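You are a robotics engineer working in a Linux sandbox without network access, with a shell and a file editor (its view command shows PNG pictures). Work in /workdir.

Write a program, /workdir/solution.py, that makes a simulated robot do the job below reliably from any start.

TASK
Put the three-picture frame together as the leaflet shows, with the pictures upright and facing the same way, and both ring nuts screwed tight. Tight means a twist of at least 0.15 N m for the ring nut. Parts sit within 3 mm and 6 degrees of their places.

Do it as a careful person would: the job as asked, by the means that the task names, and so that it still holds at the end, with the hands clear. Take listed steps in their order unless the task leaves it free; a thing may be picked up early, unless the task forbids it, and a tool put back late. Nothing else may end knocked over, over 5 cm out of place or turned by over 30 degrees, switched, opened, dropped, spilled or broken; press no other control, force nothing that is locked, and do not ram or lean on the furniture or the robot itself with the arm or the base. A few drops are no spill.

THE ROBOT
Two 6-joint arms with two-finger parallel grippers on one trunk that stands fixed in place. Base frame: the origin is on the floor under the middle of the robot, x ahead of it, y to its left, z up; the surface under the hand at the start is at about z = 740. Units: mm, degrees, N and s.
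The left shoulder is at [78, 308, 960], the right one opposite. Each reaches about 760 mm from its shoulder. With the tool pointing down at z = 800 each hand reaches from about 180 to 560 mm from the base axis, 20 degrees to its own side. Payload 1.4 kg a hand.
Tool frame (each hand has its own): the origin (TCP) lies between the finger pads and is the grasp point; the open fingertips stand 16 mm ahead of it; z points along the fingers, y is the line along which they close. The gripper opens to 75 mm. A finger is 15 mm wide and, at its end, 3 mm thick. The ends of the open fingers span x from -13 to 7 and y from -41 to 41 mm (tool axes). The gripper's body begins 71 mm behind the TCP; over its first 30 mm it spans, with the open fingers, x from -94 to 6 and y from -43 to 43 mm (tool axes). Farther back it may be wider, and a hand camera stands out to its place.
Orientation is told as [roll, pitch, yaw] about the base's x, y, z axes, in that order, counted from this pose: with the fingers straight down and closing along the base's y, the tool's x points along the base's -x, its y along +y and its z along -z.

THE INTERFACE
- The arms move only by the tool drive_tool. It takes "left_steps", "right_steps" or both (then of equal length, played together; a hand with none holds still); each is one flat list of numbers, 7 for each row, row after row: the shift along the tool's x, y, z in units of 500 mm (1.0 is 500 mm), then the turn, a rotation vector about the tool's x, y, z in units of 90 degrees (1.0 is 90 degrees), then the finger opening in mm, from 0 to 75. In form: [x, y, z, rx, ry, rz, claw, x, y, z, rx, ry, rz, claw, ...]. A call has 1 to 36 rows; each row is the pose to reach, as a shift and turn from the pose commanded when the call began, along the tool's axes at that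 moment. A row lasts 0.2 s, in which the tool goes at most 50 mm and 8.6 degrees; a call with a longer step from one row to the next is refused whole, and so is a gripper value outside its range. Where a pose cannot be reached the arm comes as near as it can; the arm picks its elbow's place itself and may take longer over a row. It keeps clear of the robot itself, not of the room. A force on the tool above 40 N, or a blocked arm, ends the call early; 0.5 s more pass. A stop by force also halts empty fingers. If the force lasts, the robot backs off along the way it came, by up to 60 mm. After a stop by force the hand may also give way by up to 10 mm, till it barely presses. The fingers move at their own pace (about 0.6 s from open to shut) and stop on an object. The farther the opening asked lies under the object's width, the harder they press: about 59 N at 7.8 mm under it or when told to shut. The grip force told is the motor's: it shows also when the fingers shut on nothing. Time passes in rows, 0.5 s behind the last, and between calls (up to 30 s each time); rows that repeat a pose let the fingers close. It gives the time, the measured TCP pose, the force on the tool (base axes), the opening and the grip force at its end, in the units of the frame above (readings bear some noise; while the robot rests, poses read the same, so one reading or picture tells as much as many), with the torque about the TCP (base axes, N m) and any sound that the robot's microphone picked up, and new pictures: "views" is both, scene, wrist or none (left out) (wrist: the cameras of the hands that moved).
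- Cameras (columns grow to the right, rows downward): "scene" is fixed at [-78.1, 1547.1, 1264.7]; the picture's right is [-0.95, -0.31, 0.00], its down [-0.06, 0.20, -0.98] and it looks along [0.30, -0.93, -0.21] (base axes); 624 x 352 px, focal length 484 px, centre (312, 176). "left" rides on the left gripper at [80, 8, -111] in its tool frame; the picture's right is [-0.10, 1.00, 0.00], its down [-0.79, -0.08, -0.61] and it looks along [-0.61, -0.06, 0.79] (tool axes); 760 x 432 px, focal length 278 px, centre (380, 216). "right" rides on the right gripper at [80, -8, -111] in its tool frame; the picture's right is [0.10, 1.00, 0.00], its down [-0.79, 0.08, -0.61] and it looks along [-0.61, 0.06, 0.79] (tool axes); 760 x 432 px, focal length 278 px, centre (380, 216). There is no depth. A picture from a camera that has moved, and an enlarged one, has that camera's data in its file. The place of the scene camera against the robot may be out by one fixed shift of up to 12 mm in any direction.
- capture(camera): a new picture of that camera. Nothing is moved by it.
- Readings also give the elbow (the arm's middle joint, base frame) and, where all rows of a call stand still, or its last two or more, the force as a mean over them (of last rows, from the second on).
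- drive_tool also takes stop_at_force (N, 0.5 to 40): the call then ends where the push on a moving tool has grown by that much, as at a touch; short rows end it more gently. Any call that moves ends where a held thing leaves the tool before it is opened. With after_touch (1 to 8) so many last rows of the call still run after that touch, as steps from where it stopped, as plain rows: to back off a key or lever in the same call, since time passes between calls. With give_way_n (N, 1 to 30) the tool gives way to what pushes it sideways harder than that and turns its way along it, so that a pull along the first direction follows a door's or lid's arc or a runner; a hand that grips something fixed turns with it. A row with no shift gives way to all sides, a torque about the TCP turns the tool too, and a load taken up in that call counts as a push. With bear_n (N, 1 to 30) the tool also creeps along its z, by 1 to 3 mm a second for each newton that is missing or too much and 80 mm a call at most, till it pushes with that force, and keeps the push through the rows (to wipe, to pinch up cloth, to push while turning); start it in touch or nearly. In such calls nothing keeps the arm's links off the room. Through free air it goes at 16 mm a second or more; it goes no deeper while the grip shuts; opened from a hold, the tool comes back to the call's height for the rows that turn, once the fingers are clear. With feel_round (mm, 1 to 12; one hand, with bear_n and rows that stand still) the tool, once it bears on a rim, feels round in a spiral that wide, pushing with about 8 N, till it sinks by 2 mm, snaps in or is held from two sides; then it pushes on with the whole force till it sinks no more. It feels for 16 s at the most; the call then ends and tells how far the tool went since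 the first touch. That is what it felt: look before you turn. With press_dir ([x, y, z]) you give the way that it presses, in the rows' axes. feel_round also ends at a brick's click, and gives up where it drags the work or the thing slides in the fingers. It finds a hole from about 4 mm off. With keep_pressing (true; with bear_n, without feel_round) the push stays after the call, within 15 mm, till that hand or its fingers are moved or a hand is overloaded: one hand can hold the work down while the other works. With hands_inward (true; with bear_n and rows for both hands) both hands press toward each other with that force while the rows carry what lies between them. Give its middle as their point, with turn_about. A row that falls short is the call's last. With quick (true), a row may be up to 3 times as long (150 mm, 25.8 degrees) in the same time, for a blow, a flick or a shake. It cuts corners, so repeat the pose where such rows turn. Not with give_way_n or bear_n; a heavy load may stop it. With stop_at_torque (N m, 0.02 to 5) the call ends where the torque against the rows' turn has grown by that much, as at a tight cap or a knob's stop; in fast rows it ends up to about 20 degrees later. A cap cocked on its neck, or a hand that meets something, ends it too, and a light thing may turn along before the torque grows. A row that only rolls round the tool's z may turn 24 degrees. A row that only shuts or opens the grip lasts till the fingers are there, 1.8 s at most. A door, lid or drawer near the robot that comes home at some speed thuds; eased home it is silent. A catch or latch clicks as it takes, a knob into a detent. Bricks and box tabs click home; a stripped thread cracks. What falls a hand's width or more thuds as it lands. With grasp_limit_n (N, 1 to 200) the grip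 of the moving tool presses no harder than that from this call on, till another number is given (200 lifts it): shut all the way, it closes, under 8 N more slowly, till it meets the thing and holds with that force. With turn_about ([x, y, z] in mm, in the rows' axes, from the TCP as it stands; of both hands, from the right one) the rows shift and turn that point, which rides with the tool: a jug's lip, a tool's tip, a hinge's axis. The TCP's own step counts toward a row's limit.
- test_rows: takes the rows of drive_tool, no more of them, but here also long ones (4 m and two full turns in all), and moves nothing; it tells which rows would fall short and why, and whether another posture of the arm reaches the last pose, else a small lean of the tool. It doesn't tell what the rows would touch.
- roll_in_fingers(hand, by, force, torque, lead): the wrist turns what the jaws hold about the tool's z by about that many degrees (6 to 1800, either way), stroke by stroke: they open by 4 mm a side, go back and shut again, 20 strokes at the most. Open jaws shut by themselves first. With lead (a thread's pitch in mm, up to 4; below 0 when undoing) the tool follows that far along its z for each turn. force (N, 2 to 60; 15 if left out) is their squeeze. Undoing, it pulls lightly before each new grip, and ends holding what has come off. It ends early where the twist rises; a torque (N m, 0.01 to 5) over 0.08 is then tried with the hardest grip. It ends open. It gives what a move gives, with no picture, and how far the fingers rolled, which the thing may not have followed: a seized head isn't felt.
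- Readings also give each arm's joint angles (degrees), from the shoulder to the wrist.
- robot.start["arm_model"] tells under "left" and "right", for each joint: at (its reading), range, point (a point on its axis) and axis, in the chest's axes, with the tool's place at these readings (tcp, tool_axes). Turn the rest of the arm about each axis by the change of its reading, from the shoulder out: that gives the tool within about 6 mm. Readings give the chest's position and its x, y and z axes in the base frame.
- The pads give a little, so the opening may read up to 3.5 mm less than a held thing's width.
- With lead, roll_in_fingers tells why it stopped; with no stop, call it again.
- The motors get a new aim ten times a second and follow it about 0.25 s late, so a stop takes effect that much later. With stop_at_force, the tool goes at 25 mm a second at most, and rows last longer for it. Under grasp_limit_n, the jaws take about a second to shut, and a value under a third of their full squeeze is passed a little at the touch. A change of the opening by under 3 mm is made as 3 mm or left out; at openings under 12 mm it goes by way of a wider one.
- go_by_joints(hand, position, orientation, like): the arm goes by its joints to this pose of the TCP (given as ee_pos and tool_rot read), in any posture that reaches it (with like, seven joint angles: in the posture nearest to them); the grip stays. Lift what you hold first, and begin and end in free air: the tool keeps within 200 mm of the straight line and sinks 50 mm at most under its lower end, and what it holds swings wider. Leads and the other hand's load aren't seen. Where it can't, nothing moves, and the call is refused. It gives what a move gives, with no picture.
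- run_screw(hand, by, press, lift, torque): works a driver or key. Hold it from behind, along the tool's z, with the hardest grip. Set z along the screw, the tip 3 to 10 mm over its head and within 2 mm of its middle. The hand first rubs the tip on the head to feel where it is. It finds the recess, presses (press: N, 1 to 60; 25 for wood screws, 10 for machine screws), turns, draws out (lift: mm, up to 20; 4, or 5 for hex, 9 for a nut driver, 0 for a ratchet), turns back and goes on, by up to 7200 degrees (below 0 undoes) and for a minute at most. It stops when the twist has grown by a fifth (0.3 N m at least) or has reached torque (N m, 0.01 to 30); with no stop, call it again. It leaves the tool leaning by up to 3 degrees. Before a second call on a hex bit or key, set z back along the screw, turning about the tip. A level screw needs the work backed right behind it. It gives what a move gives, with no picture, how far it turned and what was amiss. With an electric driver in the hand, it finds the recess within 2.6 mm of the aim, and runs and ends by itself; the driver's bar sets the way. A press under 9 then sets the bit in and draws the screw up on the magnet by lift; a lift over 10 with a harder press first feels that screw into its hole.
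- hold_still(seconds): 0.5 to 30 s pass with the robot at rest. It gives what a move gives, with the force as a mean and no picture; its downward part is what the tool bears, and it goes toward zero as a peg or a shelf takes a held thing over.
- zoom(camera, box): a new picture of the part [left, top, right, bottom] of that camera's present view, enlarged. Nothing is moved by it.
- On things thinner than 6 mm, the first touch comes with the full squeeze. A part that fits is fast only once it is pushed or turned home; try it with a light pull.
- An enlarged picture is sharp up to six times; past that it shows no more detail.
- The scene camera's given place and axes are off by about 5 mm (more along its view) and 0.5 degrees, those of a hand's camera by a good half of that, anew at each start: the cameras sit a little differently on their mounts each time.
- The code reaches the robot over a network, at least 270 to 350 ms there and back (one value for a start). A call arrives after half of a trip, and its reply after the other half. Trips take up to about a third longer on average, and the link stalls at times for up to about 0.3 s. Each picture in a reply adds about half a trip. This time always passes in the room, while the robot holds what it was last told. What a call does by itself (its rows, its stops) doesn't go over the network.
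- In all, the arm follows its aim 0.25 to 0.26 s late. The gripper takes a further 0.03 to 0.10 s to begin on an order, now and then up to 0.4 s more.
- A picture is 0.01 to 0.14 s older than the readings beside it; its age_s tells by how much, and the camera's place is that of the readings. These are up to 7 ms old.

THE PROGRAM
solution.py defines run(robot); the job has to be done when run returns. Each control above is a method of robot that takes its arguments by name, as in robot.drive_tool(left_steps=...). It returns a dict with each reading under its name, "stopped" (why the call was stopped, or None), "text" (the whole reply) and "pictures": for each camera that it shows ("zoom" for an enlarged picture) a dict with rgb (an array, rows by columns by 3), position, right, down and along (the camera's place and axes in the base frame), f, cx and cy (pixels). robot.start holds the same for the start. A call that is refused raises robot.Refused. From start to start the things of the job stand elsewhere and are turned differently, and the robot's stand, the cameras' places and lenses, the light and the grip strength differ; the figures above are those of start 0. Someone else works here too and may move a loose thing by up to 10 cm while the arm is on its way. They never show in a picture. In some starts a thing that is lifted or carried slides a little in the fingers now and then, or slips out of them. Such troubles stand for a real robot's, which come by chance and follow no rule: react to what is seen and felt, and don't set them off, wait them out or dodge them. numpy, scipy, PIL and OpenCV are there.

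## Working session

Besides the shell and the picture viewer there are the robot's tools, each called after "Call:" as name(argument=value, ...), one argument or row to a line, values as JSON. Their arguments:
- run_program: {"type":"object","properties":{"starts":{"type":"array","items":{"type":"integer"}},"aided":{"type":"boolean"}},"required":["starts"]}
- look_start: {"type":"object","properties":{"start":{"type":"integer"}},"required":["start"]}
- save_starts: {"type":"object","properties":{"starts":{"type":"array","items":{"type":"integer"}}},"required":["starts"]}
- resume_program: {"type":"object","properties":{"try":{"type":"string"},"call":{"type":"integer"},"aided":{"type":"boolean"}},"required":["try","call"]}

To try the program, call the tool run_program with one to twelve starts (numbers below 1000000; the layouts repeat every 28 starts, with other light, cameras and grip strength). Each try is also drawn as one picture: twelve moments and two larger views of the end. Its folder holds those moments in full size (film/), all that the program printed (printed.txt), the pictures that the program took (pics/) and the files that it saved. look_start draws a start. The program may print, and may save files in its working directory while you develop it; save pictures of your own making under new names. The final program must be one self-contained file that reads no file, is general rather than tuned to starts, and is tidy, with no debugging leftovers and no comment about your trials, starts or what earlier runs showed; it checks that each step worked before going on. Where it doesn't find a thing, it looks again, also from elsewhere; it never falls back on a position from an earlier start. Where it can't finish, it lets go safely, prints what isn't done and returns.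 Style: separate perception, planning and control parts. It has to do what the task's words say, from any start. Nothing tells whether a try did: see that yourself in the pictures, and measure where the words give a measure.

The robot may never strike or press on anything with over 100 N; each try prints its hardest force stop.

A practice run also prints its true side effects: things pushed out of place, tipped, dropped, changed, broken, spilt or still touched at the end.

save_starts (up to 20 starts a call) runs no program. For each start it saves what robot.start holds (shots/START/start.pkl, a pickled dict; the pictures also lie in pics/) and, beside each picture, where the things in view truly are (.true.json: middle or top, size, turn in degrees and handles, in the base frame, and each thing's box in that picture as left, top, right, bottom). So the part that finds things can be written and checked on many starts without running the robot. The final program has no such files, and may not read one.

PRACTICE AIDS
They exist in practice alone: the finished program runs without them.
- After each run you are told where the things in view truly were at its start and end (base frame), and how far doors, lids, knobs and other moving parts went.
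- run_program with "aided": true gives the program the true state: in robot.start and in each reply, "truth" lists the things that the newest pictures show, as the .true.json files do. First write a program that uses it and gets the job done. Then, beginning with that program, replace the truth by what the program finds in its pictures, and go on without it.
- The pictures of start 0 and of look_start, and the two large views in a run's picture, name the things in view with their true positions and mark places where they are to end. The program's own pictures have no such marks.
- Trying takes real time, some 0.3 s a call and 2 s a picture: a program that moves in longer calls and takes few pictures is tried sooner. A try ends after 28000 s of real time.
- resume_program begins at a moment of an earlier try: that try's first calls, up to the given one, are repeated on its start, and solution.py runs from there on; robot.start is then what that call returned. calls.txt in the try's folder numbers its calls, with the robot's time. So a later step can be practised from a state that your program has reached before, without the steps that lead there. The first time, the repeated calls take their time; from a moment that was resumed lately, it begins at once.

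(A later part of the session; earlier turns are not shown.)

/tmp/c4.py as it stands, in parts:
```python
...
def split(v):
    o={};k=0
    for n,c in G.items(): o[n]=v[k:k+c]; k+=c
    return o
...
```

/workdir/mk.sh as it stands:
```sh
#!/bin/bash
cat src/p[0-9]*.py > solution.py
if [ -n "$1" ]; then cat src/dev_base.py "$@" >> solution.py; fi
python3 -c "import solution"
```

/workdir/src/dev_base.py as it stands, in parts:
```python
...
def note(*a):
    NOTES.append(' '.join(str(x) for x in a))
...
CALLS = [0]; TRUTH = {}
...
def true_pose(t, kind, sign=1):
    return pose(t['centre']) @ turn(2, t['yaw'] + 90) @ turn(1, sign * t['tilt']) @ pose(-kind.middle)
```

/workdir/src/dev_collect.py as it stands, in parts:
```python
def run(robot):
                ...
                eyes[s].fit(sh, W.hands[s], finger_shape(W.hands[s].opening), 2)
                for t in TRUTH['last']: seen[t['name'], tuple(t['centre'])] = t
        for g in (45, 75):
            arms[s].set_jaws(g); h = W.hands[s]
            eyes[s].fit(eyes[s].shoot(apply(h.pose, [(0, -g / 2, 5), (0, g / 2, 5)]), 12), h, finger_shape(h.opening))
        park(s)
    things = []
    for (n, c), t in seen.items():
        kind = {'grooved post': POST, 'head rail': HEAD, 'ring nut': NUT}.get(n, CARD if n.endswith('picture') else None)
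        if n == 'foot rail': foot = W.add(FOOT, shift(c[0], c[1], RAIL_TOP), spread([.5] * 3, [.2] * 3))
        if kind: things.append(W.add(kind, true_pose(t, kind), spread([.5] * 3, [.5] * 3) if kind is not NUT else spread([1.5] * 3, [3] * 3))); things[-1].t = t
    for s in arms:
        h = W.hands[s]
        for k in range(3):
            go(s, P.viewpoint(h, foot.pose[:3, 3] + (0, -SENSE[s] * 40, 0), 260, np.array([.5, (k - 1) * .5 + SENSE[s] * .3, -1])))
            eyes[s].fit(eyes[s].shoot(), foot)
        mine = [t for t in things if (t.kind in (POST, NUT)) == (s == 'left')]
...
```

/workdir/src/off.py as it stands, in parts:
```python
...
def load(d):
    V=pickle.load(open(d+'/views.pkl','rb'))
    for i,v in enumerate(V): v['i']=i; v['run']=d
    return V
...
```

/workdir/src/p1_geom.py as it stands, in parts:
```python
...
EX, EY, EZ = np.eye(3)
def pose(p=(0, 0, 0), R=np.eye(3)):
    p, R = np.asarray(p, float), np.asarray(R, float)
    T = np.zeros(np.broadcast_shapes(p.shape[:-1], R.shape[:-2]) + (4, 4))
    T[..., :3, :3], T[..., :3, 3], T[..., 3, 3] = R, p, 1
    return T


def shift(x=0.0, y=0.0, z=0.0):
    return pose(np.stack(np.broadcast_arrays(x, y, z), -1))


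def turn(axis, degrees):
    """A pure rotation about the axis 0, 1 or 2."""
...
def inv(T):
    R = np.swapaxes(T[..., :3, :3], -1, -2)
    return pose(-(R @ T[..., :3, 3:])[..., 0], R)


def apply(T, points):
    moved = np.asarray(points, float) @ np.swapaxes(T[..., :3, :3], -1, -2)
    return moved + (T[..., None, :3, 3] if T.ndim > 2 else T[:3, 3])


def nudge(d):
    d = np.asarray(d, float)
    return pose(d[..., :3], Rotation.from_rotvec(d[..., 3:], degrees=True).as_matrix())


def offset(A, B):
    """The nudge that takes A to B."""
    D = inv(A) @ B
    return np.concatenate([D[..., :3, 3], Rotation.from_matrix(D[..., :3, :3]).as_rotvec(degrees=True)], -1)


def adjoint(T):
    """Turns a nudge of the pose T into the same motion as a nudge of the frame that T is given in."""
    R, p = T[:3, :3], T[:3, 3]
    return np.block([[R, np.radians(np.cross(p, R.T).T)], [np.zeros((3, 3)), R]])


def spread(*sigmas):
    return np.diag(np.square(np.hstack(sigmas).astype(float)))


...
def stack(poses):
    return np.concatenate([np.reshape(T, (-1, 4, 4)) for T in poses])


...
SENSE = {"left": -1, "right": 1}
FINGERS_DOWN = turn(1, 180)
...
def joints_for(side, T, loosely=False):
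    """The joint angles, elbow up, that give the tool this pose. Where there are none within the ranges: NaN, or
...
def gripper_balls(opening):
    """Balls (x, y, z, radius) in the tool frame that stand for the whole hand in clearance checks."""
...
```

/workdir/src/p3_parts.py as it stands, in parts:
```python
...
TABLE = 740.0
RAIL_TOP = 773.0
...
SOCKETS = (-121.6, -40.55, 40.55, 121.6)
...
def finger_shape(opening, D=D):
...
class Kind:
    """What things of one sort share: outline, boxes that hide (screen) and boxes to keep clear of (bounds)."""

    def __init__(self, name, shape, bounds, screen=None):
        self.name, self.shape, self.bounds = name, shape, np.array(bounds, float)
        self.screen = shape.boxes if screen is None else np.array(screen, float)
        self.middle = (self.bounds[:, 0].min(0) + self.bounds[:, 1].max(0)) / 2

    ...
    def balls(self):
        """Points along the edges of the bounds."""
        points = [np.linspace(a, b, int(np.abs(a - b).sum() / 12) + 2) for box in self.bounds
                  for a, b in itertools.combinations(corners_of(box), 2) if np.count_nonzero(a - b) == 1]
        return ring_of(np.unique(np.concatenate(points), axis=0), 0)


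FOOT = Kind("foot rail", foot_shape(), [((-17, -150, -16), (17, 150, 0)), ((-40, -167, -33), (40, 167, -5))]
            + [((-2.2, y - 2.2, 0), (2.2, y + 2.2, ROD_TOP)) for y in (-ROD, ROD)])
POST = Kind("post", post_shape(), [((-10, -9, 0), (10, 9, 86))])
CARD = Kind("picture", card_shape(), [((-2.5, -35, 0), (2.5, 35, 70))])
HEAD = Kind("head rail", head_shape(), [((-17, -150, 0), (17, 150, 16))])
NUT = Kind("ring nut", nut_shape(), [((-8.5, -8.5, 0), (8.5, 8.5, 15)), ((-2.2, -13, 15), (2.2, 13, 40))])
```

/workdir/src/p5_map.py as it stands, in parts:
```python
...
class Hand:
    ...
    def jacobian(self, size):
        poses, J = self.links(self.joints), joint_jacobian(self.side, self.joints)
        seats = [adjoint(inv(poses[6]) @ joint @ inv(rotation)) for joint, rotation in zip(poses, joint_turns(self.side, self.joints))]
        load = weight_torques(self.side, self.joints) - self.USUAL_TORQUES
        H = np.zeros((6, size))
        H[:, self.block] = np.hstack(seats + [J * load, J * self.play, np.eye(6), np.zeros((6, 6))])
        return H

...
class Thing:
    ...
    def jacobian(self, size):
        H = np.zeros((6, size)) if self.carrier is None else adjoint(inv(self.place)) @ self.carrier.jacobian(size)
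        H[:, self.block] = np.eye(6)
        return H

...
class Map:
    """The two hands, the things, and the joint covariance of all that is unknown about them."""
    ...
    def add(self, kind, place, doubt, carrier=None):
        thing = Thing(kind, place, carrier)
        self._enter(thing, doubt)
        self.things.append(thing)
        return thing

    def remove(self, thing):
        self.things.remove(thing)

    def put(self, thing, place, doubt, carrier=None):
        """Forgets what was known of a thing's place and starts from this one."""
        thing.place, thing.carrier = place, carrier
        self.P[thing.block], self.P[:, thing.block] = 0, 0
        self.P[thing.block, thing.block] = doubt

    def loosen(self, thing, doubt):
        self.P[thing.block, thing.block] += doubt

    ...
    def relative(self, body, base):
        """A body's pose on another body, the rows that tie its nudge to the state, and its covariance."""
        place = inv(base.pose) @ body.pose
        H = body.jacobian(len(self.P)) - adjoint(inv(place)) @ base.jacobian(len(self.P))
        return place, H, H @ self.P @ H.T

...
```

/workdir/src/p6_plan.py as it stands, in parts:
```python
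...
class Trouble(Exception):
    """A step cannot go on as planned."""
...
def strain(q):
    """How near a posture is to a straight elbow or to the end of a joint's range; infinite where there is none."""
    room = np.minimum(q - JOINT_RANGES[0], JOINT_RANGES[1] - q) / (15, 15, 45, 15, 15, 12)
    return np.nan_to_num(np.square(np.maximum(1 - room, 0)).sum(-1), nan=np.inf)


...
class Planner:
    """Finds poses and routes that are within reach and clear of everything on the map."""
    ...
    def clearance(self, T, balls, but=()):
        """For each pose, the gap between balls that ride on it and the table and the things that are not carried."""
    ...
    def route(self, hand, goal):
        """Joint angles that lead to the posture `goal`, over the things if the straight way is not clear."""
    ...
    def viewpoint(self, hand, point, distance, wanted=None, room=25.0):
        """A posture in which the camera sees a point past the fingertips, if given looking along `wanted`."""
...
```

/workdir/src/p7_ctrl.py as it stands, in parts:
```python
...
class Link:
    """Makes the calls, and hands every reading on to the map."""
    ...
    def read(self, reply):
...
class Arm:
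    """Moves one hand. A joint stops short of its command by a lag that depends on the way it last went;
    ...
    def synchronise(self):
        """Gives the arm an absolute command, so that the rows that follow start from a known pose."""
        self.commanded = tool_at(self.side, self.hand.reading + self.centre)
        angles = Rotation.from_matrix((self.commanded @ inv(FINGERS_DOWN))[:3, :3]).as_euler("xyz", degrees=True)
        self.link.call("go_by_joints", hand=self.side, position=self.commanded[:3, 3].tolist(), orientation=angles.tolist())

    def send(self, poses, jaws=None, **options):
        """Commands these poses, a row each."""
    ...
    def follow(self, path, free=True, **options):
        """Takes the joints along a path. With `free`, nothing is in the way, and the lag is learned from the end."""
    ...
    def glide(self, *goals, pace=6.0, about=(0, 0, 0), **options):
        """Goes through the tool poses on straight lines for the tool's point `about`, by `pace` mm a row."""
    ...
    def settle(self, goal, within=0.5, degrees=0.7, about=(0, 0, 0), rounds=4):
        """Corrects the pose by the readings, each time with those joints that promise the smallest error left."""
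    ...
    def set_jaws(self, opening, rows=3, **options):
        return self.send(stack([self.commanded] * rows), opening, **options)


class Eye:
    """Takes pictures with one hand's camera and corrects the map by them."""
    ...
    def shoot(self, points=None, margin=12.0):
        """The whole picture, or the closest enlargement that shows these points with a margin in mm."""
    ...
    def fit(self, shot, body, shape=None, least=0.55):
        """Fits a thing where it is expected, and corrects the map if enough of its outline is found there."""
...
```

View /workdir/view/a.png

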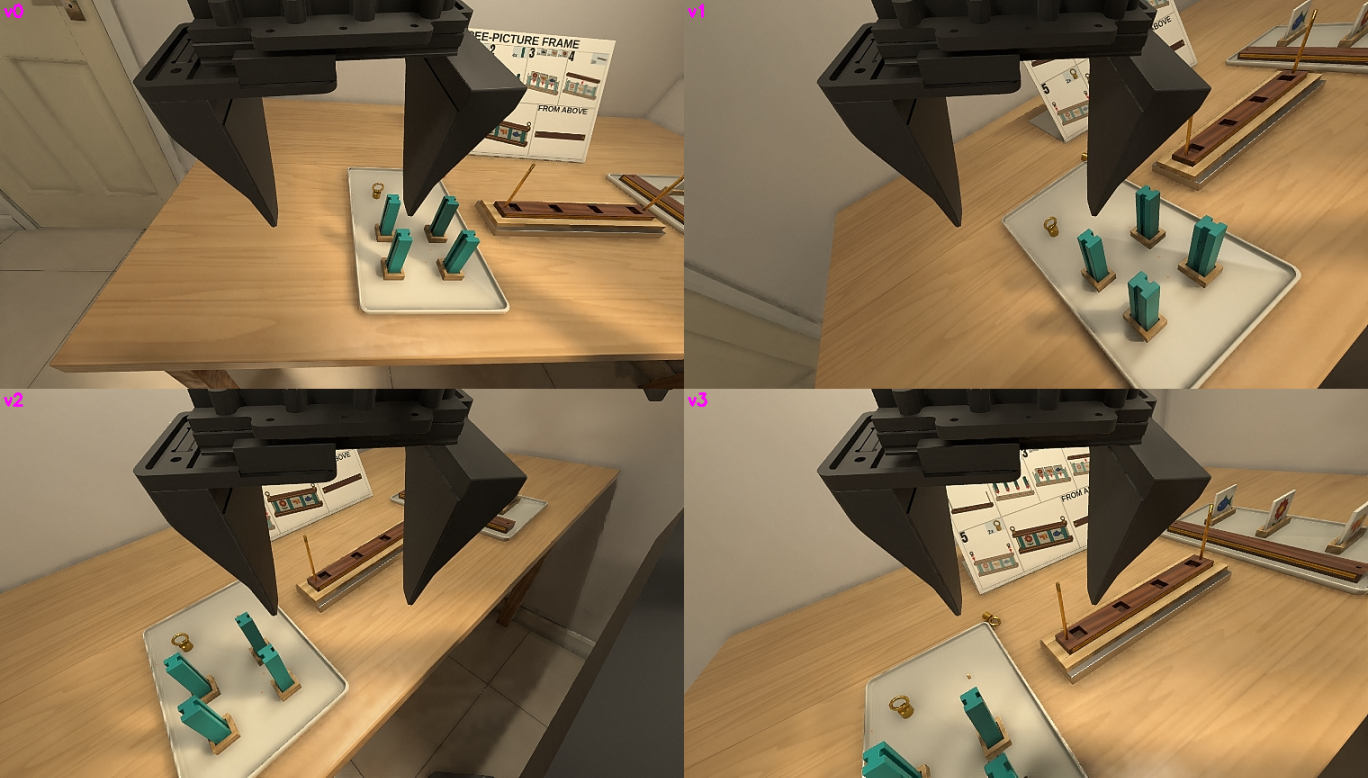

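```bash
cd /workdir; python3 - <<'E'
import re
p='src/p5_map.py'; s=open(p).read()
s=s.replace('''    def loosen(self, thing, doubt):''','''    def hand_over(self, thing, carrier):
        """Lets a thing ride on another carrier from now on, where it is."""
        place, H = (thing.pose, thing.jacobian(len(self.P))) if carrier is None else self.relative(thing, carrier)[:2]
        self.P[thing.block] = H @ self.P
        self.P[:, thing.block] = self.P @ H.T
        thing.place, thing.carrier = place, carrier

    def loosen(self, thing, doubt):''')
open(p,'w').write(s)
p='src/p3_parts.py'; s=open(p).read()
s=s.replace('''def __init__(self, name, shape, bounds, screen=None):
        self.name, self.shape, self.bounds = name, shape, np.array(bounds, float)
        self.screen = shape.boxes if screen is None else np.array(screen, float)''','''def __init__(self, name, shape, bounds):
        self.name, self.shape, self.bounds = name, shape, np.array(bounds, float)
        self.screen = self.bounds if shape is None else shape.boxes''')
s=s.rstrip()+'''
COLLAR = Kind("collar", None, [((-17, -16, -3), (17, 16, 13))])
STAND = Kind("picture stand", None, [((-10.5, -43, -3), (10.5, 43, 15))])


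'''
open(p,'w').write(s)
E
cat > src/p61_grips.py <<'E'
class Grip:
    """A way to hold a thing: the tool's pose in the thing's frame, the width held and the opening to come with."""

    def __init__(self, tool, width, opening, cost=0.0):
        self.tool, self.width, self.opening, self.cost = tool, width, opening, cost


def post_grips():
    return [Grip(shift(z=height) @ turn(2, yaw) @ turn(1, -lean) @ FINGERS_DOWN, 17.9 if yaw % 180 == 0 else 20.0, 42,
                 (lean - 15) ** 2 / 3000 + 0.5 * (lean < 0))
            for height in (70,) for yaw in (0, 90, 180, 270) for lean in range(-45, 61, 15)]


E
cat >> src/p6_plan.py <<'E'
E
python3 - <<'E'
p='/workdir/src/p6_plan.py'; s=open(p).read()
s=s.rstrip()+'''

    def effort(self, hand, place, grips, but=(), gap=3.0, back=40.0):
        """How awkward each grip is on a thing at this place, with the way in and the way up; infinite if impossible."""
        tools = place @ stack([grip.tool for grip in grips])
        ways = np.stack([tools, tools @ shift(z=-back), shift(z=25) @ tools], 1)
        q = hand.joints_for(ways)
        cost = strain(q).mean(1) + 2 * strain(q[:, 0])
        for k in np.flatnonzero(np.isfinite(cost)):
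            room = self.clearance(ways[k], gripper_balls(grips[k].opening), but).min()
            cost[k] += np.inf if room < gap else 0.3 * np.exp((gap - room) / 6)
        return cost


'''
open(p,'w').write(s)
E
mv src/p6_plan.py src/p60_plan.py; mv src/p5_map.py src/p50_map.py; mv src/p7_ctrl.py src/p70_ctrl.py; mv src/p1_geom.py src/p10_geom.py; mv src/p2_fit.py src/p20_fit.py; mv src/p3_parts.py src/p30_parts.py
cat > src/p80_skills.py <<'E'
# ======================================================================================================================
# Control: skills
# ======================================================================================================================

class Worker:
    """Looks at things, takes them and carries them."""

    def __init__(self, robot):
        self.world = Map()
        self.link, self.planner = Link(robot, self.world), Planner(self.world)
        self.left, self.right = self.hands = tuple(self.world.hands.values())
        self.arms = {hand: Arm(self.link, hand) for hand in self.hands}
        self.eyes = {hand: Eye(self.link, hand) for hand in self.hands}

    def go(self, hand, q):
        self.arms[hand].follow(self.planner.route(hand, q))

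    def park(self, hand):
        self.go(hand, joints_for(hand.side, shift(260, -430 * SENSE[hand.side], 1000) @ FINGERS_DOWN))

    def calibrate(self, hand):
        """Finds where the camera sits on the hand, from the fingers that it sees."""
        for opening in (30, 48):
            self.arms[hand].set_jaws(opening)
            shot = self.eyes[hand].shoot(apply(hand.pose, [(0, -opening / 2, 5), (0, opening / 2, 5)]))
            self.eyes[hand].fit(shot, hand, finger_shape(hand.opening))

    def look(self, hand, thing, *others, margin=10.0):
        """Fits a thing, and others with it, in the closest picture that the camera gives from where it is."""
        shot = self.eyes[hand].shoot(apply(thing.pose, thing.kind.balls[:, :3]), margin)
        return [self.eyes[hand].fit(shot, body).found for body in (thing, *others)][0]

    def take(self, hand, thing, grip):
        arm = self.arms[hand]
        arm.set_jaws(grip.opening, 1)
        self.go(hand, hand.joints_for(thing.pose @ grip.tool @ shift(z=-40)))
        if not self.look(hand, thing, margin=15):
            raise Trouble(f"the {thing.kind.name} is not where it was")
        arm.glide(thing.pose @ grip.tool @ shift(z=-30), thing.pose @ grip.tool, pace=10)
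        self.look(hand, thing)
        arm.settle(thing.pose @ grip.tool, 1.2, 1.5)
        for rider in self.world.things:
            if rider.carrier is thing:
                self.world.hand_over(rider, None)
        miss = offset(thing.pose @ grip.tool, hand.pose)
        arm.set_jaws(0, 2)
        if abs(hand.opening + 1.5 - grip.width) > 3:
            raise Trouble(f"the {thing.kind.name} is not in the fingers")
        lever = adjoint(grip.tool)
        self.world.put(thing, inv(grip.tool @ nudge(miss * (1, 0, 1, 0, 1, 0))), lever @ spread(1, 0.3, 1, 0.4, 1.5, 0.4) @ lever.T, hand)
        arm.glide(shift(z=25) @ hand.pose, pace=8, free=False)


E
cat > src/dev_truth.py <<'E'
LOG = []
_send = Arm.send
def send_logged(self, poses, jaws=None, **options):
    r = _send(self, poses, jaws, **options); s = self.side
    LOG.append(dict(call=CALLS[0], side=s, cmd=self.commanded.copy(), q=self.hand.reading.copy(), F=r[s + '_force'], M=r[s + '_moment'], w=r[s + '_grip_width'], g=r[s + '_gripper_force'], t=r['time']))
    return r
Arm.send = send_logged
_dump = dump
def dump():
    _dump(); pickle.dump(LOG, open('log.pkl', 'wb'))
def truth_survey(w):
    seen = {}
    for h in w.hands: w.arms[h].synchronise(); w.park(h); w.calibrate(h)
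    for h in w.hands:
        for x, y in ((450, 260), (520, 60)):
            w.go(h, w.planner.viewpoint(h, np.array([x, -SENSE[h.side] * y, 750.]), 400, room=150)); w.eyes[h].shoot()
            for t in TRUTH['last']: seen[t['name'], tuple(t['centre'])] = t
        w.park(h)
    W = w.world; w.posts, w.nuts, w.cards = [], [], {}
    for (n, c), t in seen.items():
        if n == 'foot rail': w.foot = W.add(FOOT, shift(c[0], c[1], RAIL_TOP), spread(2, 2, .3, .1, .1, .5))
        flat = spread(2, 2, .3, .3, .3, 3)
        if n == 'grooved post': w.posts.append(W.add(POST, true_pose(t, POST), flat)); W.add(COLLAR, np.eye(4), 1e-4 * np.eye(6), w.posts[-1])
        if n.endswith('picture'): w.cards[n.split()[1]] = o = W.add(CARD, true_pose(t, CARD), flat); W.add(STAND, np.eye(4), 1e-4 * np.eye(6), o)
        if n == 'head rail': w.head = W.add(HEAD, true_pose(t, HEAD) @ turn(2, 0), flat)
        if n == 'ring nut': w.nuts.append(W.add(NUT, true_pose(t, NUT, -1), spread([2] * 3, [4] * 3)))
        if n == 'picture frame leaflet': W.add(Kind('leaflet', None, [((-70, -215, 0), (70, 215, 270))]), shift(c[0], c[1], TABLE) @ turn(2, t['yaw'] + 90), np.eye(6))
def truth_of(name, near):
    c = [t for t in TRUTH['last'] if t['name'] == name]
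    return min(c, key=lambda t: np.linalg.norm(np.array(t['centre']) - near)) if c else None
E
cat > src/dev_post.py <<'E'
def run(robot):
  try:
    w = Worker(robot); W, P = w.world, w.planner; truth_survey(w); foot = w.foot; h = w.left; arm = w.arms[h]; eye = w.eyes[h]
    for k in range(2):
        w.go(h, P.viewpoint(h, foot.pose[:3, 3] + (0, 60, 0), 260, np.array([.5, k * .6 - .7, -1]))); eye.fit(eye.shoot(), foot)
    grips = post_grips(); rng = np.random.default_rng(0); free = list(w.posts)
    for sy in SOCKETS[::-1][:2]:
        best = []
        for post in free:
            a = P.effort(h, post.pose, grips, (post,)) + [g.cost for g in grips]
            for sym in (0, 180):
                c = a + P.effort(h, foot.pose @ shift(0, sy, -8) @ turn(2, sym), grips); best.append((c.min(), grips[c.argmin()], sym, post))
        cost, g, sym, post = min(best, key=lambda b: b[0]); free.remove(post)
        note('grip', cost, offset(FINGERS_DOWN, g.tool), g.width, sym)
        if not np.isfinite(cost): break
        w.take(h, post, g); note('width', h.opening, LOG[-1]['g']); w.look(h, post)
        seat = lambda z=0: foot.pose @ shift(0, sy, z) @ turn(2, sym)
        tip = lambda: post.place[:3, 3]
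        rel = lambda: offset(foot.pose @ shift(0, sy, 0) @ turn(2, sym), post.pose)
        def both():
            sh = eye.shoot(np.r_[apply(post.pose, POST.balls[:, :3]), apply(seat(), [(0, -30, 0), (0, 30, 0)])], 8); eye.fit(sh, foot); W.loosen(post, spread([.1] * 3, [.1] * 3)); eye.fit(sh, post)
        for trial in range(4):
            w.go(h, h.joints_for(seat(25) @ inv(post.place)))
            if trial == 0: eye.fit(eye.shoot(), foot)
            arm.glide(seat(5) @ inv(post.place), about=tip()); both(); note('hover', rel())
            arm.settle(seat(3) @ inv(post.place), .4, 1.0, tip()); note('settled', rel())
            arm.glide(seat(-10) @ inv(post.place), pace=2, about=tip(), free=False); note('TRIAL', trial, 'c%d' % CALLS[0], 'down', rel(), LOG[-1]['F'])
            both(); note('seen', rel(), truth_of('grooved post', post.pose[:3, 3] + (0, 0, 43)))
            if rel()[2] > -4:
                d = post.place[:3, :3] @ -EZ
                r = arm.send(stack([arm.commanded] * 3), bear_n=6, feel_round=3, press_dir=d.tolist()); note('feel', r['text'][:420].replace('\n', ' '), rel()); arm.synchronise(); both(); note('seen', rel())
            if trial < 3: arm.glide(shift(z=20) @ h.pose, pace=4, free=False)
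        arm.set_jaws(g.opening); W.hand_over(post, foot); W.loosen(post, spread([1] * 3, [1] * 3)); arm.glide(h.pose @ shift(z=-40), pace=10); w.look(h, post, foot); note('END', rel())
    w.park(h)
  except Exception: traceback.print_exc()
  finally: dump()
E
./mk.sh src/dev_truth.py src/dev_post.py
```

```text
(no output)
```

Call:
run_program(
  starts=[10,2],
  aided=true,
)

```text
start 10: the program ran to its end; ended at 190 s after 119 calls; force stops 0; side effects: tf post3 is still touched; picture: runs/012_start10/film.png
truly, at the start (base frame, mm): grooved post middle [351.0, 401.0, 788.0], turned -89.0 degrees; grooved post middle [352.0, 311.0, 788.0], turned -89.0 degrees; grooved post middle [421.0, 402.0, 788.0], turned -89.0 degrees; grooved post middle [422.0, 312.0, 788.0], turned -89.0 degrees; small flower picture middle [438.0, -348.0, 780.0], turned -87.0 degrees; small elephant picture middle [338.0, -352.0, 780.0], turned -87.0 degrees; small fish picture middle [538.0, -343.0, 780.0], turned -87.0 degrees; head rail middle [434.0, -250.0, 753.0], turned 3.0 degrees; ring nut middle [562.0, 218.0, 746.0], turned -179.0 degrees; ring nut middle [539.0, 367.0, 751.0], turned -123.0 degrees; foot rail middle [465.0, 20.0, 815.0], turned -90.0 degrees; frame holder middle [465.0, 20.0, 753.0], turned -90.0 degrees; frame post tray middle [452.0, 353.0, 748.0], turned -89.0 degrees; small picture tray middle [437.0, -312.0, 749.0], turned -87.0 degrees
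truly, at the end (base frame, mm): grooved post middle [351.0, 401.0, 788.0], turned -89.0 degrees; grooved post middle [464.0, 142.0, 810.0], turned -90.0 degrees; grooved post middle [465.0, 61.0, 810.0], turned -91.0 degrees; grooved post middle [422.0, 312.0, 788.0], turned -89.0 degrees; small flower picture middle [438.0, -348.0, 780.0], turned -87.0 degrees; small elephant picture middle [338.0, -352.0, 780.0], turned -87.0 degrees; small fish picture middle [538.0, -343.0, 780.0], turned -87.0 degrees; head rail middle [434.0, -250.0, 753.0], turned 3.0 degrees; ring nut middle [562.0, 218.0, 746.0], turned -179.0 degrees; ring nut middle [539.0, 367.0, 751.0], turned -123.0 degrees; foot rail middle [465.0, 20.0, 815.0], turned -90.0 degrees; frame holder middle [465.0, 20.0, 753.0], turned -90.0 degrees; picture frame leaflet middle [747.0, 124.0, 873.0], turned -90.0 degrees; frame post tray middle [452.0, 353.0, 748.0], turned -89.0 degrees; small picture tray middle [437.0, -312.0, 749.0], turned -87.0 degrees
Traceback (most recent call last):
  File "solution.py", line 1224, in run
    r = arm.send(stack([arm.commanded] * 3), bear_n=6, feel_round=3, press_dir=d.tolist()); note('feel', r['text'][:420].replace('\n', ' '), rel()); arm.synchronise(); both(); note('seen', rel())
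  File "solution.py", line 1167, in send_logged
    r = _send(self, poses, jaws, **options); s = self.side
  File "solution.py", line 975, in send
    raise Trouble(f"the {self.side} arm was stopped: {reply['stopped']}")
<run_path>.Trouble: the left arm was stopped: stopped in row 3 (left hand): it sank and bears again, or is held from two sides; the commanded pose is now the measured one

start 2: the program ran to its end; ended at 105 s after 58 calls; force stops 0; side effects: tf post3 is still touched; picture: runs/012_start2/film.png
truly, at the start (base frame, mm): grooved post middle [302.0, 237.0, 788.0], turned -92.0 degrees; grooved post middle [298.0, 147.0, 788.0], turned -92.0 degrees; grooved post middle [372.0, 234.0, 788.0], turned -92.0 degrees; grooved post middle [368.0, 144.0, 788.0], turned -92.0 degrees; small flower picture middle [405.0, -495.0, 780.0], turned -84.0 degrees; small elephant picture middle [306.0, -505.0, 780.0], turned -84.0 degrees; small fish picture middle [505.0, -485.0, 780.0], turned -84.0 degrees; head rail middle [396.0, -397.0, 753.0], turned 6.0 degrees; ring nut middle [493.0, 162.0, 751.0], turned -165.0 degrees; ring nut middle [527.0, 235.0, 751.0], turned 62.0 degrees; foot rail middle [415.0, -130.0, 815.0], turned -90.0 degrees; frame holder middle [415.0, -130.0, 753.0], turned -90.0 degrees; frame post tray middle [400.0, 183.0, 748.0], turned -92.0 degrees; small picture tray middle [402.0, -459.0, 749.0], turned -84.0 degrees; picture frame leaflet middle [712.0, -57.0, 873.0], turned -91.0 degrees
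truly, at the end (base frame, mm): grooved post middle [302.0, 237.0, 788.0], turned -92.0 degrees; grooved post middle [298.0, 147.0, 788.0], turned -92.0 degrees; grooved post middle [415.0, -8.0, 810.0], turned -88.0 degrees; grooved post middle [368.0, 144.0, 788.0], turned -92.0 degrees; small flower picture middle [405.0, -495.0, 780.0], turned -84.0 degrees; small elephant picture middle [306.0, -505.0, 780.0], turned -84.0 degrees; small fish picture middle [505.0, -485.0, 780.0], turned -84.0 degrees; head rail middle [396.0, -397.0, 753.0], turned 6.0 degrees; foot rail middle [415.0, -130.0, 815.0], turned -90.0 degrees; frame holder middle [415.0, -130.0, 753.0], turned -90.0 degrees; frame post tray middle [400.0, 183.0, 748.0], turned -92.0 degrees; picture frame leaflet middle [712.0, -57.0, 873.0], turned -91.0 degrees; small picture tray middle [402.0, -459.0, 749.0], turned -84.0 degrees; long feather middle [539.0, 170.0, 486.0], turned -90.0 degrees
Traceback (most recent call last):
  File "solution.py", line 1224, in run
    r = arm.send(stack([arm.commanded] * 3), bear_n=6, feel_round=3, press_dir=d.tolist()); note('feel', r['text'][:420].replace('\n', ' '), rel()); arm.synchronise(); both(); note('seen', rel())
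  File "solution.py", line 1167, in send_logged
    r = _send(self, poses, jaws, **options); s = self.side
  File "solution.py", line 975, in send
    raise Trouble(f"the {self.side} arm was stopped: {reply['stopped']}")
<run_path>.Trouble: the left arm was stopped: stopped in row 3 (left hand): it sank and bears again, or is held from two sides; the commanded pose is now the measured one
```

```bash
cd /workdir; cut -c1-170 runs/012_start10/notes.txt; grep -v '^  v' runs/012_start2/notes.txt | cut -c1-170
```

```text
  v0 l fingers z6.0 sup 0.81 37  [ 1.66  0.9  -0.04  0.09 -0.23  0.13] sd [2.6 2.7 2.6 0.3 0.3 0.3] 0.5s
  v1 l fingers z5.3 sup 0.99 36  [-0.23 -0.02  0.32  0.04 -0.1   0.01] sd [0.2 0.1 0.5 0.2 0.2 0.2] 0.0s
  v2 r fingers z6.0 sup 0.99 38  [ 0.08 -2.46  2.41 -0.1  -0.12 -0.05] sd [2.6 2.7 2.6 0.3 0.3 0.3] 0.5s
  v3 r fingers z5.4 sup 0.99 34  [-0.   -0.   -0.04 -0.02 -0.05 -0.03] sd [0.2 0.1 0.4 0.2 0.2 0.2] 0.0s
  v4 l foot rail z1.0 sup 0.95 97  [-8.3  -1.7   4.76 -1.08  2.24 -2.87] sd [17.5 11.7 13.   1.8  2.4  1.9] 0.6s
  v5 l foot rail z1.0 sup 0.92 103  [ 0.19 -0.01 -0.86  0.03  0.3  -0.04] sd [1.1 1.2 1.3 0.3 0.5 0.2] 0.4s
grip 0.064326684038466 [ -0.     0.   -70.    11.77 -11.77  89.44] 20.0 0
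  v6 l post z2.6 sup 0.92 46  [ 0.07 -2.05 -6.26 -1.53 -0.01 -0.06] sd [4.7 3.6 2.6 0.6 0.7 3.1] 0.5s
  v7 l post z2.3 sup 0.93 62  [ 0.11 -0.61  0.69 -0.56 -0.08  0.01] sd [1.5 1.1 1.  0.5 0.3 0.6] 0.5s
  settle l c33 [-0.63  0.26 -1.04] -> [ 0.33 -0.32  0.54] rot [-0.26  0.16  0.2 ] n 2 True q4 123
width 18.9 58.8
  v8 l post z2.4 sup 0.93 63  [-0.96  1.02 -1.4   1.09  0.75  0.11] sd [0.6 2.1 1.  1.5 0.4 0.4] 0.3s
  v9 l foot rail z1.0 sup 0.89 32  [-0.36 -0.72  0.92 -0.43  0.04  0.09] sd [1.6 1.3 1.5 0.3 0.3 0.3] 0.3s
  v10 l foot rail z2.1 sup 0.84 39  [ 0.38  0.99 -0.02 -0.03  0.03  0.07] sd [0.7 1.  0.9 0.2 0.2 0.2] 0.3s
  v11 l post z2.1 sup 0.70 59  [ 0.22 -0.5  -0.7   0.61 -0.1  -0.42] sd [0.2 0.3 0.4 0.3 0.2 0.4] 0.3s
hover [-0.74 -0.49  3.87  0.58  0.03 -0.3 ]
  settle l c44 [-0.74 -0.49  0.87] -> [ 0.26  0.19 -0.67] rot [ 0.81 -1.2   0.92] n 4 False q4 79
settled [ 0.26  0.19  2.33 -1.19  0.52 -1.12]
TRIAL 0 c45 down [  0.08  -0.52 -10.29  -0.08   0.08  -0.04] [1.0, -0.4, 2.1]
  v12 l foot rail z2.2 sup 0.86 44  [ 0.08  1.42  0.62 -0.08 -0.05  0.06] sd [0.7 0.7 0.8 0.2 0.2 0.2] 0.3s
  v13 l post z2.2 sup 0.63 44  [ 0.01  0.15  0.14 -0.12 -0.19 -0.25] sd [0.2 0.2 0.3 0.2 0.1 0.3] 0.3s
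seen [  0.1   -1.43 -10.36  -0.07   0.01  -0.18] {'name': 'grooved post', 'centre': [465.0, 142.0, 811.0], 'size': [18.0, 20.0, 86.0], 'yaw': -90.0, 'tilt': 1, 'foot_top_
  v14 l foot rail z2.1 sup 0.86 37  [-0.22 -0.49 -0.12 -0.03  0.05  0.02] sd [0.7 0.8 0.8 0.2 0.2 0.2] 0.3s
  v15 l post z2.1 sup 0.68 59  [ 0.13 -0.11 -0.21  0.24 -0.02 -0.23] sd [0.2 0.2 0.3 0.2 0.1 0.3] 0.4s
hover [ 0.63  0.62  4.58  0.11  0.03 -0.14]
  settle l c54 [0.63 0.62 1.58] -> [-0.31 -0.11 -0.64] rot [0.46 0.28 1.19] n 4 False q4 79
settled [-0.31 -0.11  2.36  0.29  0.11 -1.27]
TRIAL 1 c55 down [-0.77 -0.79 -9.7  -0.03  0.15 -0.22] [-0.1, -1.3, 1.5]
  v16 l foot rail z2.2 sup 0.82 45  [ 0.03  1.34  0.89  0.17 -0.15  0.  ] sd [0.6 0.6 0.7 0.2 0.2 0.1] 0.0s
  v17 l post z2.2 sup 0.68 44  [ 0.11 -0.11 -0.2   0.07 -0.14 -0.25] sd [0.2 0.2 0.3 0.2 0.1 0.3] 0.3s
seen [ -0.72  -1.54 -10.31  -0.06   0.18  -0.3 ] {'name': 'grooved post', 'centre': [464.0, 142.0, 811.0], 'size': [18.0, 20.0, 86.0], 'yaw': -90.0, 'tilt': 1, 'foot_top_
  v18 l foot rail z2.1 sup 0.82 40  [-0.29 -0.19  0.2  -0.01  0.04  0.09] sd [0.7 0.8 0.8 0.2 0.2 0.2] 0.3s
  v19 l post z2.1 sup 0.71 59  [ 0.05 -0.05 -0.34  0.4  -0.21  0.28] sd [0.2 0.2 0.3 0.2 0.1 0.3] 0.0s
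hover [-0.98  1.6   3.7   0.3  -0.01 -0.1 ]
  settle l c64 [-0.98  1.6   0.7 ] -> [ 0.44 -0.59 -0.02] rot [0.24 0.21 2.36] n 4 False q4 80
settled [ 0.44 -0.59  2.98  0.22 -0.44 -2.33]
TRIAL 2 c65 down [ -0.54  -1.03 -10.36  -0.38   0.31  -0.14] [1.2, -0.7, 1.2]
  v20 l foot rail z2.2 sup 0.82 45  [ 0.27  2.    0.92  0.08 -0.1   0.03] sd [0.5 0.6 0.6 0.2 0.1 0.1] 0.0s
  v21 l post z2.2 sup 0.82 48  [ 0.19  0.11  0.05 -0.03 -0.2  -0.02] sd [0.1 0.2 0.3 0.2 0.1 0.3] 0.0s
seen [ -0.62  -2.18 -10.68  -0.4    0.28  -0.19] {'name': 'grooved post', 'centre': [464.0, 143.0, 811.0], 'size': [18.0, 20.0, 86.0], 'yaw': -90.0, 'tilt': 1, 'foot_top_
  v22 l foot rail z2.0 sup 0.87 37  [-0.08 -0.74 -0.06 -0.04  0.06  0.08] sd [0.7 0.7 0.8 0.2 0.2 0.2] 0.3s
  v23 l post z2.0 sup 0.68 59  [ 0.15 -0.05  0.01  0.05 -0.04 -0.06] sd [0.2 0.2 0.2 0.2 0.1 0.3] 0.3s
hover [ 0.61  0.32  4.57 -0.01 -0.11 -0.09]
  settle l c74 [0.61 0.32 1.57] -> [-0.17 -0.84 -0.1 ] rot [0.09 0.02 0.48] n 4 False q4 79
settled [-0.17 -0.84  2.9   0.02 -0.05 -0.49]
TRIAL 3 c75 down [ -0.66  -1.36 -10.02  -0.11   0.09   0.07] [0.7, -0.7, 2.4]
  v24 l foot rail z2.2 sup 0.82 44  [-0.13  0.78  0.43  0.16 -0.09 -0.03] sd [0.5 0.6 0.6 0.2 0.1 0.1] 0.0s
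  v25 l post z2.2 sup 0.71 44  [ 0.1  -0.03 -0.17  0.08 -0.05 -0.02] sd [0.1 0.2 0.2 0.2 0.1 0.3] 0.0s
seen [ -0.52  -1.74 -10.32  -0.15   0.12   0.07] {'name': 'grooved post', 'centre': [464.0, 143.0, 812.0], 'size': [18.0, 20.0, 86.0], 'yaw': -90.0, 'tilt': 1, 'foot_top_
  v26 l post z3.0 sup 0.77 54  [ 0.34 -0.95 -1.8   1.28 -0.22 -0.86] sd [1.2 1.2 1.2 1.  1.  1. ] 0.6s
  v27 l foot rail z3.0 sup 0.86 39  [-0.29  0.48  0.55  0.13 -0.09 -0.11] sd [0.7 0.7 0.7 0.2 0.2 0.2] 0.3s
END [ -0.36  -1.16 -12.12   0.97   0.05  -0.42]
grip 0.011663963759880165 [ -0.   0. -70.   0. -15.   0.] 17.9 0
  v28 l post z2.6 sup 0.91 39  [ 0.19  5.53 -0.97  1.28 -0.13  0.83] sd [3.2 3.2 1.7 0.5 0.5 3. ] 0.5s
  v29 l post z2.3 sup 0.84 49  [-0.68  0.5  -0.23  0.25  1.29  0.74] sd [1.  0.7 0.8 0.2 0.4 0.5] 0.3s
  settle l c85 [-1.87 -0.63 -0.69] -> [-0.2  -0.77 -0.87] rot [ 0.42 -0.92  0.14] n 1 True q4 106
width 17.2 59.0
  v30 l post z2.3 sup 0.93 36  [ 1.49  0.75 -0.32  0.48 -0.24  0.69] sd [2.1 0.6 1.  0.4 1.5 0.4] 0.3s
  v31 l foot rail z1.0 sup 0.96 101  [-0.23 -0.61 -1.01 -0.04 -0.03  0.13] sd [1.2 1.4 1.3 0.3 0.3 0.2] 0.4s
  v32 l foot rail z2.4 sup 0.89 45  [-0.41  0.4   0.17 -0.11  0.11 -0.04] sd [0.5 0.5 0.5 0.2 0.2 0.2] 0.0s
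  v33 l post z2.4 sup 0.90 39  [ 0.29  0.02 -0.44  0.01  0.09  0.52] sd [0.3 0.2 0.4 0.2 0.3 0.4] 0.0s
hover [ 0.62  0.44  4.85  0.26 -0.07  0.05]
  settle l c96 [0.62 0.44 1.85] -> [-0.02 -0.19 -0.9 ] rot [-0.29  0.17 -0.5 ] n 4 False q4 69
settled [-0.02 -0.19  2.1   0.15  0.17  0.56]
TRIAL 0 c97 down [ 0.89 -0.2  -8.85  0.03 -0.21  0.02] [-3.7, 1.7, 1.2]
  v34 l foot rail z2.4 sup 0.69 61  [-0.66  0.09  0.19 -0.12  0.17 -0.03] sd [0.5 0.5 0.5 0.2 0.2 0.2] 0.3s
  v35 l post z2.4 sup 0.90 29  [-0.12 -0.   -0.31 -0.02  0.32  0.34] sd [0.2 0.1 0.3 0.2 0.2 0.3] 0.0s
seen [ 1.43 -0.19 -8.98  0.08 -0.17  0.15] {'name': 'grooved post', 'centre': [464.0, 61.0, 813.0], 'size': [18.0, 20.0, 86.0], 'yaw': -91.0, 'tilt': 1, 'foot_top_z': [77
  v36 l foot rail z2.4 sup 0.90 49  [-0.02  0.67  0.87 -0.07  0.2  -0.03] sd [0.7 0.6 0.6 0.2 0.2 0.2] 0.3s
  v37 l post z2.4 sup 0.90 38  [ 0.18 -0.08 -0.14 -0.09  0.    0.33] sd [0.2 0.1 0.3 0.2 0.2 0.3] 0.0s
hover [-0.36  0.17  4.54  0.02 -0.09  0.05]
  settle l c106 [-0.35  0.16  1.54] -> [ 0.2   0.3  -1.34] rot [ 0.05 -0.12  1.33] n 4 False q4 70
settled [ 0.2   0.3   1.66  0.31 -0.14 -1.3 ]
TRIAL 1 c107 down [ 1.26 -0.27 -8.8  -0.07 -0.29 -0.18] [0.4, -0.5, 1.0]
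  v38 l foot rail z2.4 sup 0.75 61  [-1.38  0.52  0.9  -0.14  0.55 -0.07] sd [0.5 0.5 0.6 0.2 0.2 0.2] 0.0s
  v39 l post z2.4 sup 0.90 28  [-0.14 -0.03 -0.17 -0.05  0.24  0.23] sd [0.2 0.1 0.3 0.2 0.2 0.3] 0.0s
seen [ 2.28 -0.57 -9.27 -0.   -0.44 -0.05] {'name': 'grooved post', 'centre': [464.0, 61.0, 813.0], 'size': [18.0, 20.0, 86.0], 'yaw': -91.0, 'tilt': 1, 'foot_top_z': [77
  v40 l foot rail z2.4 sup 0.92 49  [ 0.2   0.35  0.93 -0.06  0.19 -0.03] sd [0.7 0.7 0.7 0.2 0.2 0.2] 0.3s
  v41 l post z2.4 sup 0.90 38  [ 0.14 -0.09 -0.09 -0.09  0.02  0.19] sd [0.2 0.1 0.2 0.2 0.2 0.3] 0.0s
hover [-0.64 -0.15  5.08 -0.06 -0.03  0.07]
  settle l c116 [-0.64 -0.15  2.08] -> [ 0.07  0.38 -0.97] rot [0.01 0.31 2.52] n 4 False q4 69
settled [ 0.08  0.38  2.03  0.68  0.29 -2.43]
TRIAL 2 c117 down [ 0.22  0.15 -3.55  0.09  0.04 -0.32] [3.5, -2.1, 4.7]
  v42 l foot rail z2.4 sup 0.78 60  [-1.11  0.83  0.07 -0.04  0.52 -0.07] sd [0.6 0.6 0.7 0.2 0.2 0.2] 0.3s
  v43 l post z2.4 sup 0.91 31  [-0.15 -0.06 -0.06 -0.06  0.16  0.18] sd [0.2 0.1 0.2 0.1 0.2 0.3] 0.0s
seen [ 0.94 -0.41 -3.18  0.05 -0.09 -0.22] {'name': 'grooved post', 'centre': [463.0, 61.0, 820.0], 'size': [18.0, 20.0, 86.0], 'yaw': -92.0, 'tilt': 0, 'foot_top_z': [77
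STOP 119 stopped in row 3 (left hand): it sank and bears again, or is held from two sides; the commanded pose is now the measured one
grip 0.0668514612784655 [ -0.     0.   -70.    11.77 -11.77  89.44] 20.0 0
  settle l c34 [-2.09  1.8  -2.57] -> [ 0.34 -0.34 -0.09] rot [-0.54  0.05  0.18] n 3 True q4 122
width 19.0 58.7
hover [ 0.31  0.4   5.3   0.46  0.2  -0.37]
  settle l c45 [0.31 0.4  2.3 ] -> [-0.62  0.59  0.71] rot [0.59 0.62 0.72] n 4 False q4 72
settled [-0.62  0.6   3.71  0.62  0.37 -0.85]
TRIAL 0 c46 down [  0.02  -0.49 -10.11  -0.13   0.01  -0.16] [2.6, -3.3, 1.0]
seen [  0.01  -1.27 -10.12   0.13  -0.08  -0.19] {'name': 'grooved post', 'centre': [415.0, -8.0, 810.0], 'size': [18.0, 20.0, 86.0], 'yaw': -90.0, 'tilt': 0, 'foot_top_z
hover [-0.85  0.22  4.5   0.25  0.08  0.01]
  settle l c55 [-0.85  0.21  1.5 ] -> [-0.94  0.88  0.02] rot [0.38 0.49 1.51] n 4 False q4 73
settled [-0.94  0.89  3.02  0.49 -0.05 -1.56]
TRIAL 1 c56 down [-0.61  1.04 -2.    0.21  0.09 -0.08] [4.0, -2.2, 9.5]
seen [-0.23  0.79 -1.51  0.22  0.07 -0.13] {'name': 'grooved post', 'centre': [415.0, -6.0, 820.0], 'size': [18.0, 20.0, 86.0], 'yaw': -90.0, 'tilt': 0, 'foot_top_z': [77
STOP 58 stopped in row 3 (left hand): it sank and bears again, or is held from two sides; the commanded pose is now the measured one
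```

```bash
cd /workdir; python3 src/off.py runs/012_start10 10 12 42 26; python3 - <<'E'
import json,glob
for f in glob.glob('shots/0/pics/*.true.json'):
    for t in json.load(open(f))['things']:
        if t['name'] in('foot rail','frame holder'): print({k:v for k,v in t.items() if k!='box'})
E
grep TRIAL -A3 runs/012_start10/notes.txt | grep seen | cut -c 60-260
```

```text
{'name': 'foot rail', 'centre': [465.0, -130.0, 815.0], 'size': [300.0, 34.0, 116.0], 'yaw': -90.0, 'tilt': 0, 'foot_top_z': [757.0, 873.0]}
{'name': 'frame holder', 'centre': [465.0, -130.0, 753.0], 'size': [333.0, 80.0, 27.0], 'yaw': -90.0, 'tilt': 0, 'foot_top_z': [740.0, 767.0]}
{'name': 'foot rail', 'centre': [465.0, -130.0, 815.0], 'size': [300.0, 34.0, 116.0], 'yaw': -90.0, 'tilt': 0, 'foot_top_z': [757.0, 873.0]}
{'name': 'frame holder', 'centre': [465.0, -130.0, 753.0], 'size': [333.0, 80.0, 27.0], 'yaw': -90.0, 'tilt': 0, 'foot_top_z': [740.0, 767.0]}
{'name': 'foot rail', 'centre': [465.0, -130.0, 815.0], 'size': [300.0, 34.0, 116.0], 'yaw': -90.0, 'tilt': 0, 'foot_top_z': [757.0, 873.0]}
{'name': 'frame holder', 'centre': [465.0, -130.0, 753.0], 'size': [333.0, 80.0, 27.0], 'yaw': -90.0, 'tilt': 0, 'foot_top_z': [740.0, 767.0]}
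grooved post', 'centre': [465.0, 142.0, 811.0], 'size': [18.0, 20.0, 86.0], 'yaw': -90.0, 'tilt': 1, 'foot_top_z': [768.0, 854.0]}
grooved post', 'centre': [464.0, 142.0, 811.0], 'size': [18.0, 20.0, 86.0], 'yaw': -90.0, 'tilt': 1, 'foot_top_z': [768.0, 854.0]}
grooved post', 'centre': [464.0, 143.0, 811.0], 'size': [18.0, 20.0, 86.0], 'yaw': -90.0, 'tilt': 1, 'foot_top_z': [768.0, 854.0]}
grooved post', 'centre': [464.0, 143.0, 812.0], 'size': [18.0, 20.0, 86.0], 'yaw': -90.0, 'tilt': 1, 'foot_top_z': [769.0, 855.0]}
d post', 'centre': [464.0, 61.0, 813.0], 'size': [18.0, 20.0, 86.0], 'yaw': -91.0, 'tilt': 1, 'foot_top_z': [770.0, 856.0]}
d post', 'centre': [464.0, 61.0, 813.0], 'size': [18.0, 20.0, 86.0], 'yaw': -91.0, 'tilt': 1, 'foot_top_z': [770.0, 857.0]}
d post', 'centre': [463.0, 61.0, 820.0], 'size': [18.0, 20.0, 86.0], 'yaw': -92.0, 'tilt': 0, 'foot_top_z': [777.0, 863.0]}
```

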